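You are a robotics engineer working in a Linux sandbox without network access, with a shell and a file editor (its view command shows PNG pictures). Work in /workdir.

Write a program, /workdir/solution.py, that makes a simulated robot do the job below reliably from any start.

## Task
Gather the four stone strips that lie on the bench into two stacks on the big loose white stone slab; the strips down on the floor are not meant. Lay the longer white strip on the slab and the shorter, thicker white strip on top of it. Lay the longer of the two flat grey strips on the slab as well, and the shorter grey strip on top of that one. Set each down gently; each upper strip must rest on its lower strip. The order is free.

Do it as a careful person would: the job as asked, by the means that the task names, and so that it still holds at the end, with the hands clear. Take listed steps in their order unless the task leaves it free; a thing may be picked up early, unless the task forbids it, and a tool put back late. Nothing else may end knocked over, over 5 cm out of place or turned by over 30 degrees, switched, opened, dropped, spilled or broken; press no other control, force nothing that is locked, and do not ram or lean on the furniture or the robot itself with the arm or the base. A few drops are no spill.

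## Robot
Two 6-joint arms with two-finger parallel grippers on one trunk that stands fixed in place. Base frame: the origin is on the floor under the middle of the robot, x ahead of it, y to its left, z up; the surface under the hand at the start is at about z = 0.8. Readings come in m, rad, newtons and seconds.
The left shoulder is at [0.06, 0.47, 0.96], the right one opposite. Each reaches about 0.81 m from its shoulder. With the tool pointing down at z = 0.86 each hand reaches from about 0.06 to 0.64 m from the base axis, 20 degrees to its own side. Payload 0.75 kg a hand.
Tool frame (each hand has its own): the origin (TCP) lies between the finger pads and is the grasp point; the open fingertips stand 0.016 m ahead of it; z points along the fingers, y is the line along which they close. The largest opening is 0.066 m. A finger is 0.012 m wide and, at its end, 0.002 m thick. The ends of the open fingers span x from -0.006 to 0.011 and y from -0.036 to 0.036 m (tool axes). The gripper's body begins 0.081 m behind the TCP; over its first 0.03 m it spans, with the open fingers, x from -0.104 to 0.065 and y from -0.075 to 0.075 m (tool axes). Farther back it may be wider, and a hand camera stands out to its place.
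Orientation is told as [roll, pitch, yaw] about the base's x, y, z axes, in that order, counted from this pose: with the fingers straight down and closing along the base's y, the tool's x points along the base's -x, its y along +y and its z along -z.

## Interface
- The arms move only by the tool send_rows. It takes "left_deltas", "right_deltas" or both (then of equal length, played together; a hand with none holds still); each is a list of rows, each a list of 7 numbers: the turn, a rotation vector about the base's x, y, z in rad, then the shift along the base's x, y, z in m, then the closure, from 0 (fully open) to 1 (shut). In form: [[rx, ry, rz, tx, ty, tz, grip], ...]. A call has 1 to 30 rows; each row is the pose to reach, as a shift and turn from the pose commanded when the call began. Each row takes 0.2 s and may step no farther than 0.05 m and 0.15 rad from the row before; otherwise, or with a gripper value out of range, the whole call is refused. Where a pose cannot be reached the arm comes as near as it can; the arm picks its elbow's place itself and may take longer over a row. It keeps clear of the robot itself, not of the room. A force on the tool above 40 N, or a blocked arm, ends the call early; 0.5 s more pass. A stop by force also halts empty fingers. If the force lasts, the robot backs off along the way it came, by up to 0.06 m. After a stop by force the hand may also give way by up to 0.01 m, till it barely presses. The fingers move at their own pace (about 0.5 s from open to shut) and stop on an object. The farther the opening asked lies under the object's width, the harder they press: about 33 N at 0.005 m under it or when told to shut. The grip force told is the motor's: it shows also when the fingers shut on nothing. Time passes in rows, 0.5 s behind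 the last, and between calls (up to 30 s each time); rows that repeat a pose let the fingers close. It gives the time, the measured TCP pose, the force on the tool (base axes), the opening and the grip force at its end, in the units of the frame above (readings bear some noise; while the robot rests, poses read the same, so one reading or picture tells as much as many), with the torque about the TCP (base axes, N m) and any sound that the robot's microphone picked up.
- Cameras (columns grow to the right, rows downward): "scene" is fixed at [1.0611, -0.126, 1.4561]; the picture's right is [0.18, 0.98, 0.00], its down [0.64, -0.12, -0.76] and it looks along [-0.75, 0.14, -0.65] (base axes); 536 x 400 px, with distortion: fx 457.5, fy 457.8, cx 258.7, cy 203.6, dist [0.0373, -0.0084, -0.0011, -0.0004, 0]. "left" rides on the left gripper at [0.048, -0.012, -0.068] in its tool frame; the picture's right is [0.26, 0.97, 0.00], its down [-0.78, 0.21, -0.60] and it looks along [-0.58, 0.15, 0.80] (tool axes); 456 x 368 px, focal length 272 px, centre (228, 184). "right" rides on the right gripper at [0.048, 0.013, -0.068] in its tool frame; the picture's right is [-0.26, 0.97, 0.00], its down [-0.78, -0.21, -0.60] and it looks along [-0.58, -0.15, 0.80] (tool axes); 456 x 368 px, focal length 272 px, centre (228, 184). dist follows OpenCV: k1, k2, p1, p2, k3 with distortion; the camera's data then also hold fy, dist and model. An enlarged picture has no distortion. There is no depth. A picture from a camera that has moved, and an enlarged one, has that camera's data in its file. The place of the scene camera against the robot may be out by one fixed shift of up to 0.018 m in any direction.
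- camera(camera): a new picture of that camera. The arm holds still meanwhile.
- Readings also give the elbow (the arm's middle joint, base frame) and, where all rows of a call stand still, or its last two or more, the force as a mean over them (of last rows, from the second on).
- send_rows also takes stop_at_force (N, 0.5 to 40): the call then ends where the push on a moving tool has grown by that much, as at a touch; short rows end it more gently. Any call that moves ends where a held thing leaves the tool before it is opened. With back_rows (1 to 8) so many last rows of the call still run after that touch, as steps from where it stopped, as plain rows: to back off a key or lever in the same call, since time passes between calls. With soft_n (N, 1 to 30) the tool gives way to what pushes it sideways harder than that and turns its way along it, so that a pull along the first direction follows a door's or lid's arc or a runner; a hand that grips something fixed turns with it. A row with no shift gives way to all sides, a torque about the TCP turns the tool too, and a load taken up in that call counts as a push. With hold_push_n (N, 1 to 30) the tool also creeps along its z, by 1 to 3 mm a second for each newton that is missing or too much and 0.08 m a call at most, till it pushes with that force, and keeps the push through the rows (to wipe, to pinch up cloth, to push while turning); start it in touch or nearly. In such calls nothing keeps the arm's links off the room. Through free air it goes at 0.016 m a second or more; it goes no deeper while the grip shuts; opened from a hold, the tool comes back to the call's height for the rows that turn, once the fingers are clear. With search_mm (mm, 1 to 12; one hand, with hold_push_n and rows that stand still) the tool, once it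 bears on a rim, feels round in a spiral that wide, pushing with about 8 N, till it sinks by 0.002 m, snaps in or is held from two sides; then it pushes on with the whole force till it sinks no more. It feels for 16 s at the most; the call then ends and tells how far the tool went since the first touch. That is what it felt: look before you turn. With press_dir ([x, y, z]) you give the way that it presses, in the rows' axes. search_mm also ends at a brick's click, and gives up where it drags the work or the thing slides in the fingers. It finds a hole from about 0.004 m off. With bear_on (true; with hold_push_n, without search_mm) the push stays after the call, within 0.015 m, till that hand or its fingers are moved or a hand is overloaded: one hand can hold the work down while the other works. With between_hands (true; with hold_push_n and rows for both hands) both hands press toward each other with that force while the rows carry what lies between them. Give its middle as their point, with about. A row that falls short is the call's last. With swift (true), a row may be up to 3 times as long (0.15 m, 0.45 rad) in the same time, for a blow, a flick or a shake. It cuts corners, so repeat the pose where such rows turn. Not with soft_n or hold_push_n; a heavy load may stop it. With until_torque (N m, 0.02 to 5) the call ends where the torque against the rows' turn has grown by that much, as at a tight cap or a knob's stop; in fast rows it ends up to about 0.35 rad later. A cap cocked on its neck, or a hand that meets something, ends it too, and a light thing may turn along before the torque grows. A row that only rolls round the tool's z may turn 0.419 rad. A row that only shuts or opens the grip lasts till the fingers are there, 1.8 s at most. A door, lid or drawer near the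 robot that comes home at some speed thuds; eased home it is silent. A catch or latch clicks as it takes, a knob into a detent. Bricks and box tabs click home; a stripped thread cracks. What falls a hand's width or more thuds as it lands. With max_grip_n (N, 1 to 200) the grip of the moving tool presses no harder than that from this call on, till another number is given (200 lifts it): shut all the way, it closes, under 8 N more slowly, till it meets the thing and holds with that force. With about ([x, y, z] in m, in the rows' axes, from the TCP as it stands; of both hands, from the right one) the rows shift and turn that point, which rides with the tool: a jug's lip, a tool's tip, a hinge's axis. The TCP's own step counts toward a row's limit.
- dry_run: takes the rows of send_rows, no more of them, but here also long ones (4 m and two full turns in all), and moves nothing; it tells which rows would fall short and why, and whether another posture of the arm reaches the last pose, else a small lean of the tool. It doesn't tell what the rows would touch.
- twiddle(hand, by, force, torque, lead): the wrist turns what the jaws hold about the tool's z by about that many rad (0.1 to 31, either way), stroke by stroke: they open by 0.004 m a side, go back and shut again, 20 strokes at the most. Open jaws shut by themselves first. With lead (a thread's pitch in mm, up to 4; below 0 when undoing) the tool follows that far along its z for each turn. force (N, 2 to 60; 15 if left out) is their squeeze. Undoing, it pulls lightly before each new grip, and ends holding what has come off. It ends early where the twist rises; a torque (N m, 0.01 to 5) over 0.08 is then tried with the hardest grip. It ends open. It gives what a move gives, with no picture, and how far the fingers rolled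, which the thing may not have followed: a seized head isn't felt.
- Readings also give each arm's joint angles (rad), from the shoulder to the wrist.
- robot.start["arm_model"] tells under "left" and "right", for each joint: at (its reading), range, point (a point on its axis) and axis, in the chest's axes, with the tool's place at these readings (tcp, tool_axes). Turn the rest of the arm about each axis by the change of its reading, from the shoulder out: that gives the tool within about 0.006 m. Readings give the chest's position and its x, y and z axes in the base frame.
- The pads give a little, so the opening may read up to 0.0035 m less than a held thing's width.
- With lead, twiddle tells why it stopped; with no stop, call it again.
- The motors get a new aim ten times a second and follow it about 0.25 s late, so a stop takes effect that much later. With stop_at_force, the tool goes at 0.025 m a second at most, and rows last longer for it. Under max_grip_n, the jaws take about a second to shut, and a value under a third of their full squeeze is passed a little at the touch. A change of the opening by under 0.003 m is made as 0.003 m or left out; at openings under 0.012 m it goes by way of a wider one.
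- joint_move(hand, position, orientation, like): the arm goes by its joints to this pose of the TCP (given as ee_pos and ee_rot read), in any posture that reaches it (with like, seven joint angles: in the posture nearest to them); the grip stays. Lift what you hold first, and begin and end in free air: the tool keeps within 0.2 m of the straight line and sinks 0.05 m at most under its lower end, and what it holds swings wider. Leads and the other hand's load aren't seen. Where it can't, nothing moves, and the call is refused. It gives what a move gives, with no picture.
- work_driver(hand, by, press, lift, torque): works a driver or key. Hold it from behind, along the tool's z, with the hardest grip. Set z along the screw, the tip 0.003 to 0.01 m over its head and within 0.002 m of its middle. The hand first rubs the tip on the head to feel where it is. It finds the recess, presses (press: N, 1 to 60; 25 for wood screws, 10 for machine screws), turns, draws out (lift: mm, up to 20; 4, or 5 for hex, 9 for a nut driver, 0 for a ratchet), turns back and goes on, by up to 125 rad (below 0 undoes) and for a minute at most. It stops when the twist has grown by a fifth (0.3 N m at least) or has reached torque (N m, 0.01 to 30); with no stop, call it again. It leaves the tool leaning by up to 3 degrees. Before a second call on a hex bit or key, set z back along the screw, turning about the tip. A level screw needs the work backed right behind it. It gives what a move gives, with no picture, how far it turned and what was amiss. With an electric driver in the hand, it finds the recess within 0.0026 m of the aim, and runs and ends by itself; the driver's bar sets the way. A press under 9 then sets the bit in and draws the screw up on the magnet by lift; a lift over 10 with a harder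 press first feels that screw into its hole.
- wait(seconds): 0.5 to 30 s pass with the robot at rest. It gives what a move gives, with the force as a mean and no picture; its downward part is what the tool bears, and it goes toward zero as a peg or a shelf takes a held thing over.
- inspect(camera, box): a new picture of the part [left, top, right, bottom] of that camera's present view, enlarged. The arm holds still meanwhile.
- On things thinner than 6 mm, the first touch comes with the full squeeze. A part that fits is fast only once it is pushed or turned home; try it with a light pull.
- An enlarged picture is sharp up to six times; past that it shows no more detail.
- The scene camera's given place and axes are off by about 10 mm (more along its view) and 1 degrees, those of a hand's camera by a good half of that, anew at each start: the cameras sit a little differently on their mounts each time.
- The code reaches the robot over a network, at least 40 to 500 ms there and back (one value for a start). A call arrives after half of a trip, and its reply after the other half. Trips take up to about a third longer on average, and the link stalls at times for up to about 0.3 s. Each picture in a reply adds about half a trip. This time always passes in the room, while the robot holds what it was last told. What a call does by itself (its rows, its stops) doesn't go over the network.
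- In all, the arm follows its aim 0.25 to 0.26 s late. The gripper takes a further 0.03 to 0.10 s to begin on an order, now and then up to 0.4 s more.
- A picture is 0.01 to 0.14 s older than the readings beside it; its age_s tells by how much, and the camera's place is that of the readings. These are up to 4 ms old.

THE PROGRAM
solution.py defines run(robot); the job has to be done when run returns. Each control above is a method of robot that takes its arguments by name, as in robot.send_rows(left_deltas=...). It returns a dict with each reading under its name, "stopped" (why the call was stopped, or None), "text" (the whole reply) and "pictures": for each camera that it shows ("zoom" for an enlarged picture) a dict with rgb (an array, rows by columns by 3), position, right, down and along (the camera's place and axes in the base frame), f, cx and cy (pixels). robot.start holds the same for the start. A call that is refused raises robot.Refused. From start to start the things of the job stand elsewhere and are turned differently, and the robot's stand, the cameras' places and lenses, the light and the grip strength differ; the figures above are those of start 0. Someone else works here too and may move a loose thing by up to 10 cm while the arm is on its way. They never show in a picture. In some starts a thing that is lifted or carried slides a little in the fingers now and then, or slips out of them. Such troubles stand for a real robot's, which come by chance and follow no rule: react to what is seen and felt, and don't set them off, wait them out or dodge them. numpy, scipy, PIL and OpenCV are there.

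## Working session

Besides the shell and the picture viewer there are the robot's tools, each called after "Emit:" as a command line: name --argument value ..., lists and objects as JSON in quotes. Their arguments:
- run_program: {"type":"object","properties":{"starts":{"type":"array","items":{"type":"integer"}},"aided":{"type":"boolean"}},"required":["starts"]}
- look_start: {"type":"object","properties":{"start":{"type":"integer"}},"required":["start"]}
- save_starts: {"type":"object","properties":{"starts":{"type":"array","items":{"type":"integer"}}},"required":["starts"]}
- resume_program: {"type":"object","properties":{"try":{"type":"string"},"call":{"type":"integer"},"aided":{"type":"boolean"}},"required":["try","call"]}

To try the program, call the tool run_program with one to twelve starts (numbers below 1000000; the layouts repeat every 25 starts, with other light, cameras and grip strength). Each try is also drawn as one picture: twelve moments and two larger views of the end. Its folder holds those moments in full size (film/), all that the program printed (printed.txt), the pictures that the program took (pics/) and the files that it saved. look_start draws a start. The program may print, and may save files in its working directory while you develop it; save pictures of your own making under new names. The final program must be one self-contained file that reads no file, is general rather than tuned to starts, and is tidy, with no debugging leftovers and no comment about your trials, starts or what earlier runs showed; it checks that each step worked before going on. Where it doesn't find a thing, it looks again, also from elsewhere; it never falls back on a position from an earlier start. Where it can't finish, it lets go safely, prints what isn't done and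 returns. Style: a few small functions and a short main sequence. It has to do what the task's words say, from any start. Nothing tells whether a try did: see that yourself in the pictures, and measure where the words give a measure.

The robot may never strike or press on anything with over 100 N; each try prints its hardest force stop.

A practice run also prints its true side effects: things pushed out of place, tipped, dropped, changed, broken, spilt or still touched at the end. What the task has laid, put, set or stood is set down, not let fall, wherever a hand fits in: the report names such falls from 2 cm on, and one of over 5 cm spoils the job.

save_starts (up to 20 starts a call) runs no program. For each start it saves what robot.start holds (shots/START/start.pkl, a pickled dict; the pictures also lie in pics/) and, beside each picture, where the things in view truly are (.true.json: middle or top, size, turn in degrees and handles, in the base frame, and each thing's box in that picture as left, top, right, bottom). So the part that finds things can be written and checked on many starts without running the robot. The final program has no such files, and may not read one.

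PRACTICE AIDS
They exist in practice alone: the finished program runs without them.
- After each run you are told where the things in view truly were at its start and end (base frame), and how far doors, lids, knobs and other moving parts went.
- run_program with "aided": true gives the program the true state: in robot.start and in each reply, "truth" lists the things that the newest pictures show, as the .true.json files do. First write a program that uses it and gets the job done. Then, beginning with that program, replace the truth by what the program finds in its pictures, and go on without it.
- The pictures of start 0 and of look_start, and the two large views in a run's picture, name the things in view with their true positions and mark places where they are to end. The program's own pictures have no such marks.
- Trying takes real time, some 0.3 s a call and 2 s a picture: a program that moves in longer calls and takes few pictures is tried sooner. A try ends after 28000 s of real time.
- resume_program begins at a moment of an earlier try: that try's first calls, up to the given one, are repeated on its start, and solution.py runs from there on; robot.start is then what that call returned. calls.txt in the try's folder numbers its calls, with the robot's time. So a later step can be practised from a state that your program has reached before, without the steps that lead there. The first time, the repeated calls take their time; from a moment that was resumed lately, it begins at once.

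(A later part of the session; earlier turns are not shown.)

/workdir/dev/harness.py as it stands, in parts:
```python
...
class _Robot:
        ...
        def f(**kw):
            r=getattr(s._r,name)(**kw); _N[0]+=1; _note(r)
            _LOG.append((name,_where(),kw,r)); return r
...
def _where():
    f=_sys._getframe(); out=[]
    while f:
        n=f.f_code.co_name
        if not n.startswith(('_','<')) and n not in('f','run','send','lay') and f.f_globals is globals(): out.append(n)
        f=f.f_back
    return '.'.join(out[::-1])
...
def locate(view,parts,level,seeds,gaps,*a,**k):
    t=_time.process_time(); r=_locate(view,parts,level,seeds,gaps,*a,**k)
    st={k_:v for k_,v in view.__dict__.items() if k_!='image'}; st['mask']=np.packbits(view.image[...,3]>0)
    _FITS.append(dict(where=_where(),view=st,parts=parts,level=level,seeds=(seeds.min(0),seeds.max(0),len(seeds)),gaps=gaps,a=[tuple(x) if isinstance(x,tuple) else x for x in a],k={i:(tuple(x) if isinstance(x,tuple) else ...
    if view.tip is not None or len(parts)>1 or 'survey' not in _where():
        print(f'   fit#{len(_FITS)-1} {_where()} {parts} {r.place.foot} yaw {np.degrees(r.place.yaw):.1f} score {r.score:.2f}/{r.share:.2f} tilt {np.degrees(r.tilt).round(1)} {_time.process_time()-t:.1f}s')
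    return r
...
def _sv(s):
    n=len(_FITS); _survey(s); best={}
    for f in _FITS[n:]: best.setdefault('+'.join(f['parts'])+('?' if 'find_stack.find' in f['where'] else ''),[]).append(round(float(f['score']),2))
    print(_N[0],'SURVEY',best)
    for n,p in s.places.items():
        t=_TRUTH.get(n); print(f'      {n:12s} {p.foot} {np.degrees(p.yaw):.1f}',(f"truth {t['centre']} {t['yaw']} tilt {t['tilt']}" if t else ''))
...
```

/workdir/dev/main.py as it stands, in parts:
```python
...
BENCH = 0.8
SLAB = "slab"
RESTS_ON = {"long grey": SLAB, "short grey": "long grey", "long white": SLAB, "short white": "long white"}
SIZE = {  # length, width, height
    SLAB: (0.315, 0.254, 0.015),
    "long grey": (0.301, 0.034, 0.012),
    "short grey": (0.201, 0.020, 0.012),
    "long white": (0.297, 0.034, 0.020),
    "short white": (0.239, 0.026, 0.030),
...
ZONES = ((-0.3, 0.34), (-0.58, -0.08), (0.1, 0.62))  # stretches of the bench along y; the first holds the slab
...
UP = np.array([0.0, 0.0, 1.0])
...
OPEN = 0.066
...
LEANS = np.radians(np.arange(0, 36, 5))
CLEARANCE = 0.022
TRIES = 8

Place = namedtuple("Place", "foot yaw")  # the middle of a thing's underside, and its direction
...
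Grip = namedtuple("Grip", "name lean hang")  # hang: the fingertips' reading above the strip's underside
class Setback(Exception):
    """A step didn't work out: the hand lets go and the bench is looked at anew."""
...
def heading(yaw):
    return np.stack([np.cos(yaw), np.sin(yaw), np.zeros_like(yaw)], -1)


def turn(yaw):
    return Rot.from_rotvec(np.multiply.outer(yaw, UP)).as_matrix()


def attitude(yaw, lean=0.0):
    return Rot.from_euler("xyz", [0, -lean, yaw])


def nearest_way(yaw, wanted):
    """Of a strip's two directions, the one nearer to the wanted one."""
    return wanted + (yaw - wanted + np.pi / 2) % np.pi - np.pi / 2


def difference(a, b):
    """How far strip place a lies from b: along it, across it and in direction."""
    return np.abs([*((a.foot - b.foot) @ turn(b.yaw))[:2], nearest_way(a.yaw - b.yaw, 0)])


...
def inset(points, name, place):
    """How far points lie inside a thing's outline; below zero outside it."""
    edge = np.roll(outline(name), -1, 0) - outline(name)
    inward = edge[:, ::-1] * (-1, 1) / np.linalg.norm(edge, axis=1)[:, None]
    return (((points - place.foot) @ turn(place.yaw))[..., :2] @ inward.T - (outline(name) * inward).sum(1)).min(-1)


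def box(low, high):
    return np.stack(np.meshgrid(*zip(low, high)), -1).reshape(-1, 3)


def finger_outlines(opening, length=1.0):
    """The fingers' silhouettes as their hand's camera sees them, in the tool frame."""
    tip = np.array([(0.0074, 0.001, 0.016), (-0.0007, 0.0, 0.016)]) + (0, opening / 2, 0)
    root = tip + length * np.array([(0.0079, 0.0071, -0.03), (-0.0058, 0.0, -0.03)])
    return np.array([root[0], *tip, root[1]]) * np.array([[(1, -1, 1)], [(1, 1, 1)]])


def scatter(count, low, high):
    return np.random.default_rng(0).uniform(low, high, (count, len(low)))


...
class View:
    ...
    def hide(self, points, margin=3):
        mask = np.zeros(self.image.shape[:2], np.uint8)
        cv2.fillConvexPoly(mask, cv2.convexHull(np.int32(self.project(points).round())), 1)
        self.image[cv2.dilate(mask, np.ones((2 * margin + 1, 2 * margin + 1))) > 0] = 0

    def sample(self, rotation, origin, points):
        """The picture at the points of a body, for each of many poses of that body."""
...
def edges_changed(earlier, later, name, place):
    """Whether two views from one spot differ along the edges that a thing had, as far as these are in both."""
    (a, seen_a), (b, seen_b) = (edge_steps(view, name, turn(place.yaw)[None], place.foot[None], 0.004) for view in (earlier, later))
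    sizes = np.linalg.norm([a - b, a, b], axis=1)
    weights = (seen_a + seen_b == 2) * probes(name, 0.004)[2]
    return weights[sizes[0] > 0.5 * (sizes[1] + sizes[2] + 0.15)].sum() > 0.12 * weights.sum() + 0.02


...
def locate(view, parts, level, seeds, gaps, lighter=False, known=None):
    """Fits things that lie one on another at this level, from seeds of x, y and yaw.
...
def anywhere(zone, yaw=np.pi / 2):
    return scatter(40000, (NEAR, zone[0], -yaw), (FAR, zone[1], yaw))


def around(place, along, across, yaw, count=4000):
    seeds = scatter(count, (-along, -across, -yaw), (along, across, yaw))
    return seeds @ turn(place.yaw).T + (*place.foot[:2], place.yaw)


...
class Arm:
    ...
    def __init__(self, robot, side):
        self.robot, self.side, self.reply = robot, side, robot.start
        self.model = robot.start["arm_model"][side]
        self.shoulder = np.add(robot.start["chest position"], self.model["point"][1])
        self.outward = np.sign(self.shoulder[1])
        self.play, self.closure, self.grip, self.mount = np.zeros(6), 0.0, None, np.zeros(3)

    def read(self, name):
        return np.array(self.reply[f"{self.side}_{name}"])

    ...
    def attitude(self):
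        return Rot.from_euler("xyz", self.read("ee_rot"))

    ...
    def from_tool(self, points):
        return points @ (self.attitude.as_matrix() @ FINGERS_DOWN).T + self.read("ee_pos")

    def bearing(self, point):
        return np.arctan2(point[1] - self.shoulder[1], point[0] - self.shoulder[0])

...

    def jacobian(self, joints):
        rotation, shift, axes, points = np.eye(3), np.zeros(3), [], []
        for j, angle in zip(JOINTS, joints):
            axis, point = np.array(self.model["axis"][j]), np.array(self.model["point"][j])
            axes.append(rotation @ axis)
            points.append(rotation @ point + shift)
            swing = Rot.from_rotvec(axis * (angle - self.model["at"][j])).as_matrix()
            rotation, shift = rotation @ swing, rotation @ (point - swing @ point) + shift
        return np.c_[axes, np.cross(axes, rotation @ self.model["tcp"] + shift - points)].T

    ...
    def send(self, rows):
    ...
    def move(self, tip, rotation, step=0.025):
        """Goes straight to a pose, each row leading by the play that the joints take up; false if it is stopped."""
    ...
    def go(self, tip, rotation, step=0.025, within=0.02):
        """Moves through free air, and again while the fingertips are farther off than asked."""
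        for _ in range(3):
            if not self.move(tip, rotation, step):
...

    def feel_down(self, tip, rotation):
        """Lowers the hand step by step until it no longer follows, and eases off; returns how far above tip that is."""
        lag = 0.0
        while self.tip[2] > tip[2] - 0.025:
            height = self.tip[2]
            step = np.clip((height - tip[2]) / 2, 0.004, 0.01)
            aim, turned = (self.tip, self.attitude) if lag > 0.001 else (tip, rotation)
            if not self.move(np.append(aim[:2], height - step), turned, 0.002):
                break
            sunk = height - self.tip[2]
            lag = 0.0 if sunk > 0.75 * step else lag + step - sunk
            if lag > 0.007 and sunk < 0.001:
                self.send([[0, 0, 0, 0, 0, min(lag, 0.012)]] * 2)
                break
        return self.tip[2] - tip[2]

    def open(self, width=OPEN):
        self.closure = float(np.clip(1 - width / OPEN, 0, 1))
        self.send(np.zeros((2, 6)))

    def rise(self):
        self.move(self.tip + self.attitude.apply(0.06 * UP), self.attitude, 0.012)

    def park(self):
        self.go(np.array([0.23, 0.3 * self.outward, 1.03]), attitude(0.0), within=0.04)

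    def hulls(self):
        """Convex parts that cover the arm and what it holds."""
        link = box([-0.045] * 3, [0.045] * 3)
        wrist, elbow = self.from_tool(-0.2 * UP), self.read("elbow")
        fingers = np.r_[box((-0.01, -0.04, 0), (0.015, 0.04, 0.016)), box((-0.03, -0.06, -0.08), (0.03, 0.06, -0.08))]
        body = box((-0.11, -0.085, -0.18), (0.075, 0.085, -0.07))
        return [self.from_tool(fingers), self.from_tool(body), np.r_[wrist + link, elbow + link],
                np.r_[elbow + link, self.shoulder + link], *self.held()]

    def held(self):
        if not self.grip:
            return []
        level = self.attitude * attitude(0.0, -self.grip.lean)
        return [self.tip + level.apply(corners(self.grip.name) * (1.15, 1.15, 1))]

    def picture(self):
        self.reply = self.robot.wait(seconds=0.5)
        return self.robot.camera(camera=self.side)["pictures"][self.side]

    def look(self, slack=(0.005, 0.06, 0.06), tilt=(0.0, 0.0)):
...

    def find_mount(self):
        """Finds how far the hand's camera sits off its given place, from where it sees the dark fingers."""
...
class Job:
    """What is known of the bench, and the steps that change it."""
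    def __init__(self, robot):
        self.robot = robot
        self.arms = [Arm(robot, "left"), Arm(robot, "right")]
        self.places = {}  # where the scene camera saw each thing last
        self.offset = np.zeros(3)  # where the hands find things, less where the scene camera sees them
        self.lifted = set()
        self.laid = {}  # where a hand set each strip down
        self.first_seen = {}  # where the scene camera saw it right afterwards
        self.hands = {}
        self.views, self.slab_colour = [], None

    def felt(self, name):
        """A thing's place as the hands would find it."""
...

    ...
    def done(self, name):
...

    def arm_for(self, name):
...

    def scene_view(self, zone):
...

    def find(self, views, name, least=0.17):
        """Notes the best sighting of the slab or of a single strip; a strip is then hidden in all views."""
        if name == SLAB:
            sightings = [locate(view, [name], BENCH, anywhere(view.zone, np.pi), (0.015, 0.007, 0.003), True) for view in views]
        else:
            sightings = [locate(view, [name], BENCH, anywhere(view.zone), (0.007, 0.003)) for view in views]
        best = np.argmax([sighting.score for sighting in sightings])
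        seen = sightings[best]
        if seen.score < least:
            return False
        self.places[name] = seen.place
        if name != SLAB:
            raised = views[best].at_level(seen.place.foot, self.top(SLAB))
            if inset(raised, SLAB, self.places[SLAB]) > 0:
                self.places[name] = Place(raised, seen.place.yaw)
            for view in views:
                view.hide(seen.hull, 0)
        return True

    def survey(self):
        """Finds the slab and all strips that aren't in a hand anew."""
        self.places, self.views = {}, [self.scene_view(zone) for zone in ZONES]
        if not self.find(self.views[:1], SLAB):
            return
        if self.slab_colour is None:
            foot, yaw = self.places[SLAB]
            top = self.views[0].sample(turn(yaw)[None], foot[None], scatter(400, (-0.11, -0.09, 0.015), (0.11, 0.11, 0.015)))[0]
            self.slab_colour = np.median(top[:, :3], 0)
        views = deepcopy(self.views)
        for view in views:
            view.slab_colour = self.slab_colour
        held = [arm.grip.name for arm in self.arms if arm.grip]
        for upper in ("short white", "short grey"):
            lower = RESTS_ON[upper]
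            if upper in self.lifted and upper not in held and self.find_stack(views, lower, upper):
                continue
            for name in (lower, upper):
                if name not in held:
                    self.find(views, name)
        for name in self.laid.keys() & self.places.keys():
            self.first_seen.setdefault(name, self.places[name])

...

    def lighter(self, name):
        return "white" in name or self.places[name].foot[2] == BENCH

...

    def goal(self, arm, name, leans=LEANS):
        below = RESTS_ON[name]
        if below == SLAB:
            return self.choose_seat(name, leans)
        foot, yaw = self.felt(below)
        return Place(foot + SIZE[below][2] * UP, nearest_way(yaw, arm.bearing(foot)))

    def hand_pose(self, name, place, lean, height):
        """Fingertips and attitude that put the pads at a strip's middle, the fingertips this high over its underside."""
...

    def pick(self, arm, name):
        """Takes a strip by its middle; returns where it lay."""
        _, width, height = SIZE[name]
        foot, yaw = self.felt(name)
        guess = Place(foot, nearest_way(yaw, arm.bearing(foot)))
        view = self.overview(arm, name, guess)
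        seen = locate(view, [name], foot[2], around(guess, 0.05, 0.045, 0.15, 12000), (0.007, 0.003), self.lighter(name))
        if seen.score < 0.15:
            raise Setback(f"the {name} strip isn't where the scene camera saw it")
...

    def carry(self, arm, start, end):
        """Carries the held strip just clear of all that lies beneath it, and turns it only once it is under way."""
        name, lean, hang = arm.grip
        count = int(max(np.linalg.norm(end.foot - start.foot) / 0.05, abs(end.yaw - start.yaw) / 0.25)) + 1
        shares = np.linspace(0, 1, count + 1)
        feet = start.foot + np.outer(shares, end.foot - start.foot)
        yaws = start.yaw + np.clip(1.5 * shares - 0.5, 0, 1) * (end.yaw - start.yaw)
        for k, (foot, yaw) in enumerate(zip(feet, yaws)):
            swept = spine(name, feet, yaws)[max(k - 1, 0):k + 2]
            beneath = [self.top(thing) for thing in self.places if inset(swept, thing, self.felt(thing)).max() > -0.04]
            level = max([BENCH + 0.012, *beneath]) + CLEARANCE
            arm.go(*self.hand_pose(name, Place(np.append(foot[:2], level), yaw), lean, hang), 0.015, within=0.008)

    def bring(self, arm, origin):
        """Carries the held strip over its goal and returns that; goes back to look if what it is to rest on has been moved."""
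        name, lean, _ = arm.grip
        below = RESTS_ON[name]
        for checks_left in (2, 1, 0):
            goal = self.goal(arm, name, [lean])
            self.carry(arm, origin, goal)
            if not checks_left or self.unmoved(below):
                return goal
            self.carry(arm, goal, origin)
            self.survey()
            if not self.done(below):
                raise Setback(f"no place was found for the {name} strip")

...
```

```bash
cd /workdir/dev && cp main.py main_v3.py && python - <<'E'
s=open('main.py').read()
def rep(a,b,n=1):
    global s
    assert s.count(a)==n,(a,s.count(a))
    s=s.replace(a,b)
def between(a,b,new):
    global s
    i=s.index(a); j=s.index(b,i) if b else len(s)
    s=s[:i]+new+s[j:]
rep("CLEARANCE = 0.022\nTRIES = 8\n","CLEARANCE = 0.03\nTRIES = 10\n")
rep("self.grip, self.mount = np.zeros(6), 0.0, None, np.zeros(3)","self.grip, self.mount = np.zeros(6), 0.0, None, None")
rep('''def finger_outlines(''','''def envelope(name, margin):
    """The corners of a box round a strip."""
    half = np.divide(SIZE[name], 2)
    return box(-half - margin, half + margin) + half * UP


def finger_outlines(''')
between("    def feel_down(","    def hulls(",'''    def feel_down(self, tip, rotation):
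        """Lowers the hand step by step until it no longer follows, and eases off; returns how far above tip that is."""
        lag = 0.0
        while self.tip[2] > tip[2] - 0.025:
            height = self.tip[2]
            step = np.clip((height - tip[2]) / 2.5, 0.003, 0.01)
            aim, turned = (self.tip, self.attitude) if lag > 0.001 else (tip, rotation)
            if not self.move(np.append(aim[:2], height - step), turned, 0.002):
                break
            sunk = height - self.tip[2]
            lag = 0.0 if sunk > 0.75 * step else lag + step - sunk
            if sunk < 0.001 and (lag > 0.008 or self.read("contact_force")[2] > 12):
                self.send([[0, 0, 0, 0, 0, min(lag + 0.002, 0.012)]] * 2)
                break
        return self.tip[2] - tip[2]

    def open(self, width=OPEN):
        self.closure = float(np.clip(1 - width / OPEN, 0, 1))
        self.send(np.zeros((2, 6)))

    def let_go(self):
        self.grip = None
        self.open(self.read("grip_width") + 0.02)

    def withdraw(self):
        """Sets down whatever the hand still holds, and takes the hand clear of the bench and of the camera's view."""
        if self.grip:
            self.feel_down(np.append(self.tip[:2], BENCH), self.attitude)
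        if self.closure == 1:
            self.let_go()
        if self.tip[2] < BENCH + 0.1:
            self.move(self.tip + self.attitude.apply(0.06 * UP), self.attitude, 0.012)
        if self.closure > 0:
            self.open()
        rest = np.array([0.23, 0.3 * self.outward, 1.03])
        if np.linalg.norm(self.tip - rest) > 0.04:
            self.go(rest, attitude(0.0), within=0.04)

''')
between("        return [self.from_tool(fingers)","    def picture(",'''        hulls = [self.from_tool(fingers), self.from_tool(body), np.r_[wrist + link, elbow + link], np.r_[elbow + link, self.shoulder + link]]
        if self.grip:
            hulls.append(self.tip + (self.attitude * attitude(0.0, -self.grip.lean)).apply(envelope(self.grip.name, (0.025, 0.012, 0.012))))
        return hulls

''')
rep('''        self.lifted = set()
''','''        self.tries, self.misses, self.alarms = Counter(), Counter(), Counter()
        self.lifted = set()
''')
between("    def survey(self):","    def lighter(",'''    def find_pair(self, views, lower, upper):
        """Notes two strips as a stack, unless the upper one shows about as clearly somewhere else."""
        stack = None
        if upper in self.lifted:
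            seeds = anywhere(ZONES[0])
            seeds = seeds[inset(np.insert(seeds[:, :2], 2, 0, 1), SLAB, self.places[SLAB]) > 0]
            stack = locate(views[0], [lower, upper], self.top(SLAB), seeds, (0.007, 0.003))
        self.find(views, lower)
        if not self.find(views, upper, max(FAINT, 0.8 * stack.score) if stack else FAINT) and stack and stack.score > FAINT:
            self.places[lower] = stack.place
            self.places[upper] = Place(stack.place.foot + SIZE[lower][2] * UP, stack.place.yaw)
            for view in views:
                view.hide(stack.hull)

    def search(self, names):
        """Looks for things from above, with the hands' cameras, all along the bench."""
        views = []
        for arm in self.arms:
            for y in arm.outward * np.array([0.05, 0.2, 0.35, 0.5]):
                arm.go(np.array([0.25, y, 1.05]), attitude(0.0), within=0.04)
                view = arm.look()
                view.zone, view.eye, view.tip = (y - 0.12, y + 0.12), view.eye - self.offset, view.tip - self.offset
                for other in self.places.keys() - {SLAB, *names}:
                    view.hide(envelope(other, 0.012) @ turn(self.places[other].yaw).T + self.places[other].foot)
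                views.append(view)
            arm.withdraw()
        for name in names:
            self.find(views, name, 0.25)

    def survey(self):
        """Finds everything anew; the hands look for what the scene camera misses or has mistaken."""
        self.places, self.views = {}, [self.scene_view(zone) for zone in ZONES]
        if not self.find(self.views[:1], SLAB):
            self.search([SLAB])
        if SLAB not in self.places:
            return
        if self.slab_colour is None:
            foot, yaw = self.places[SLAB]
            top = self.views[0].sample(turn(yaw)[None], foot[None], scatter(400, (-0.11, -0.09, 0.015), (0.11, 0.11, 0.015)))[0]
            self.slab_colour = np.median(top[:, :3], 0)
        views = deepcopy(self.views)
        for view in views:
            view.slab_colour = self.slab_colour
        for upper in ("short white", "short grey"):
            self.find_pair(views, RESTS_ON[upper], upper)
        missing = [name for name in RESTS_ON if name not in self.places or self.misses[name] > 1]
        if missing:
            self.search(missing)
        for name in self.laid.keys() & self.places.keys():
            self.first_seen.setdefault(name, self.places[name])

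    def unmoved(self, name):
        """Whether a thing still lies as at the last survey, as far as the scene camera sees it past the arms."""
        earlier = min(self.views, key=lambda view: abs(np.mean(view.zone) - self.places[name].foot[1]))
        return not edges_changed(earlier, self.scene_view(earlier.zone), name, self.places[name])

''')
rep("def find(self, views, name, least=0.17):","def find(self, views, name, least=FAINT):")
rep("TRIES = 10\n","FAINT = 0.17  # the least score of a sighting that counts\nTRIES = 10\n")
rep('''        foot, yaw = self.felt(below)
        return Place(foot + SIZE[below][2] * UP, nearest_way(yaw, arm.bearing(foot)))
''','''        foot, yaw = self.felt(below)
        return Place(foot + SIZE[below][2] * UP, yaw)
''')
rep("    def goal(self, arm, name, leans=LEANS):\n",'''    def goal(self, name, leans=LEANS):
        """An upper strip goes where the hand let the lower one go, turned the same way, so that the arm's errors cancel."""
''')
between("    def pick(self","    def carry(",'''    def plan(self, arm, name):
        """The way round to take a strip, and the hand's lean, that suit both its place and its goal."""
        (foot, yaw), goal = self.felt(name), self.goal(name)

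        def effort(choice):
            way, lean = choice
            strain = arm.strain(foot + 0.04 * UP, way, lean) + arm.strain(goal.foot + 0.04 * UP, goal.yaw, lean)
            return 100 * strain + lean + 0.3 * abs(goal.yaw - way)

        way, lean = min(((nearest_way(yaw, wanted), lean) for wanted in (goal.yaw, arm.bearing(foot)) for lean in LEANS), key=effort)
        return Place(foot, way), lean

    def overview(self, arm, name, place):
        """Sights a strip from just behind its near end, where an unknown tilt of the hand misleads least."""
        def tip(lean):
            return place.foot - SIZE[name][0] / 2 * heading(place.yaw) + attitude(place.yaw, lean).apply((-0.02, 0, 0.115))

        lean = min(np.radians(np.arange(-20, 26, 5)), key=lambda a: 100 * arm.strain(tip(a), place.yaw, a) + abs(a))
        arm.go(tip(lean), attitude(place.yaw, lean))
        seen = locate(arm.look(), [name], place.foot[2], around(place, 0.05, 0.045, 0.15, 16000), (0.007, 0.003), self.lighter(name))
        self.misses[name] = 0 if seen.score > 0.15 else self.misses[name] + 1
        if self.misses[name]:
            raise Setback(f"the {name} strip isn't where it was seen")
        return seen

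    def hover(self, arm, name, seen, lean):
        """Brings the open fingers over a strip's middle, by sight; returns its place."""
        place = seen.place
        arm.open(SIZE[name][1] + 0.024)
        for _ in range(4):
            arm.go(*self.hand_pose(name, place, lean, SIZE[name][2] + 0.025), within=0.005)
            view = arm.look((0.005, 0.04, 0.03), seen.tilt)
            close = locate(view, [name], place.foot[2], around(place, 0, 0.03, 0.15), (0.005, 0.002), self.lighter(name), seen.place)
            if close.score < 0.1 * close.share or not self.unmoved(name):
                raise Setback(f"the {name} strip has been moved")
            _, across, skew = difference(close.place, place)
            place = close.place
            if across < 0.004 and skew < 0.04:
                break
        return place

    def pick(self, arm, name):
        """Takes a strip by its middle; returns where it lay."""
        guess, lean = self.plan(arm, name)
        place = self.hover(arm, name, self.overview(arm, name, guess), lean)
        hang = arm.feel_down(*self.hand_pose(name, place, lean, 0.0))
        if hang > 0.024:
            raise Setback(f"a finger landed on something beside the {name} strip")
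        arm.open(0.0)
        if abs(arm.read("grip_width") - SIZE[name][1]) > 0.006:
            raise Setback(f"the fingers didn't shut on the {name} strip")
        arm.grip = Grip(name, lean, hang)
        self.offset = place.foot - self.places.pop(name).foot
        self.lifted.add(name)
        self.laid.pop(name, None)
        self.first_seen.pop(name, None)
        return place

''')
between("    def bring(",None,'''    def touch_down(self, arm, goal):
        """Lowers the held strip until it rests, again if it is off to one side; false if it doesn't rest at the goal's level."""
        name, lean, hang = arm.grip
        tip, rotation = self.hand_pose(name, goal, lean, hang)
        for _ in range(3):
            arm.go(tip + CLEARANCE * UP, rotation, 0.01, within=0.008)
            if not -hang - 0.006 < arm.feel_down(tip, rotation) < 0.012:
                return False
            if RESTS_ON[name] == SLAB or difference(Place(arm.tip, goal.yaw), Place(tip, goal.yaw))[1] < 0.003:
                break
        self.laid[name] = Place(goal.foot + (arm.tip - tip) * (1, 1, 0), goal.yaw)
        return True

    def lay(self, name):
        """Lays a strip on what it is to rest on; takes it back if that is no longer there."""
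        self.tries[name] += 1
        arm, below = self.arm_for(name), RESTS_ON[name]
        origin = self.pick(arm, name)
        goal = self.goal(name, [arm.grip.lean])
        self.carry(arm, origin, goal)
        if (self.alarms[name] < 2 and not self.unmoved(below)) or not self.touch_down(arm, goal):
            self.alarms[name] += 1
            self.carry(arm, goal, origin)
            raise Setback(f"the place for the {name} strip has changed")
        arm.let_go()

    def clear_hands(self):
        for arm in self.arms:
            arm.withdraw()
            if arm.mount is None:
                arm.find_mount()

    def next_strip(self):
        return next((name for name, below in RESTS_ON.items()
                     if name in self.places and self.done(below) and not self.done(name) and self.tries[name] < TRIES), None)


def run(robot):
    job = Job(robot)
    for _ in range(5 * TRIES):
        try:
            job.clear_hands()
            job.survey()
            if not job.next_strip():
                break
            job.lay(job.next_strip())
        except Setback as setback:
            print(f"Setback: {setback}.")
    for name, below in RESTS_ON.items():
        if not job.done(name):
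            print(f"Not done: the {name} strip doesn't rest on the {below}{'' if below == SLAB else ' strip'}.")
''')
open('main.py','w').write(s)
h=open('harness.py').read()
h=h.replace("best.setdefault('+'.join(f['parts'])+('?' if 'find_stack.find' in f['where'] else ''),[])","best.setdefault('+'.join(f['parts'])+('@' if 'search' in f['where'] else ''),[])")
h=h.replace("if view.tip is not None or len(parts)>1 or 'survey' not in _where():","if 'survey' not in _where():")
h=h.replace("n not in('f','run','send','lay')","n not in('f','run','send','lay','clear_hands')")
open('harness.py','w').write(h)
E
python -m pyflakes main.py 2>/dev/null; python -c "import main"; cd .. && cat dev/main.py dev/harness.py > solution.py; wc -l dev/main.py
```

```text
739 dev/main.py
```

```bash
cd /workdir/dev && python - <<'E'
s=open('main.py').read()
def rep(a,b,n=1):
    global s
    assert s.count(a)==n,(a,s.count(a))
    s=s.replace(a,b)
def between(a,b,new):
    global s
    i=s.index(a); j=s.index(b,i) if b else len(s)
    s=s[:i]+new+s[j:]
rep('''    def jacobian(self''','''    def easiest(self, *places):
        """The least effort with which the hand reaches all these places at one lean, and that lean."""
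        return min((lean + 100 * sum(self.strain(foot + 0.04 * UP, yaw, lean) for foot, yaw in places), lean) for lean in LEANS)

    def jacobian(self''')
between("    def plan(self","    def overview(",'''    def way_round(self, arm, name):
        """A strip's place, with that of its two directions which is easier to take it by and to turn to its goal."""
        (foot, yaw), goal = self.felt(name), self.goal(name)
        ways = [Place(foot, nearest_way(yaw, wanted)) for wanted in (goal.yaw, arm.bearing(foot))]
        return min(ways, key=lambda place: arm.easiest(place, goal)[0] + 0.3 * abs(goal.yaw - place.yaw))

''')
between("    def hover(self","        hang = arm.feel_down(*",'''    def hover(self, arm, name, seen, lean):
        """Brings the open fingers over a strip's middle, by sight; returns its place, or None if it has been moved."""
        place = seen.place
        arm.open(SIZE[name][1] + 0.024)
        for _ in range(4):
            arm.go(*self.hand_pose(name, place, lean, SIZE[name][2] + 0.025), within=0.005)
            view = arm.look((0.005, 0.04, 0.03), seen.tilt)
            close = locate(view, [name], place.foot[2], around(place, 0, 0.03, 0.15), (0.005, 0.002), self.lighter(name), seen.place)
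            if close.score < 0.1 * close.share or not self.unmoved(name):
                return None
            _, across, skew = difference(close.place, place)
            place = close.place
            if across < 0.004 and skew < 0.04:
                break
        return place

    def pick(self, arm, name):
        """Takes a strip by its middle; returns where it lay."""
        seen = self.overview(arm, name, self.way_round(arm, name))
        old_offset, self.offset = self.offset, seen.place.foot - self.places[name].foot
        _, lean = arm.easiest(seen.place, self.goal(name))
        place = self.hover(arm, name, seen, lean)
        if not place:
            self.offset = old_offset
            raise Setback(f"the {name} strip has been moved")
''')
rep('''        self.offset = place.foot - self.places.pop(name).foot
        self.lifted.add(name)
        self.laid.pop(name, None)
        self.first_seen.pop(name, None)
''','''        self.lifted.add(name)
        for record in (self.places, self.laid, self.first_seen):
            record.pop(name, None)
''')
open('main.py','w').write(s)
E
python -c "import main"; cd .. && cat dev/main.py dev/harness.py > solution.py
```

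```text
(no output)
```

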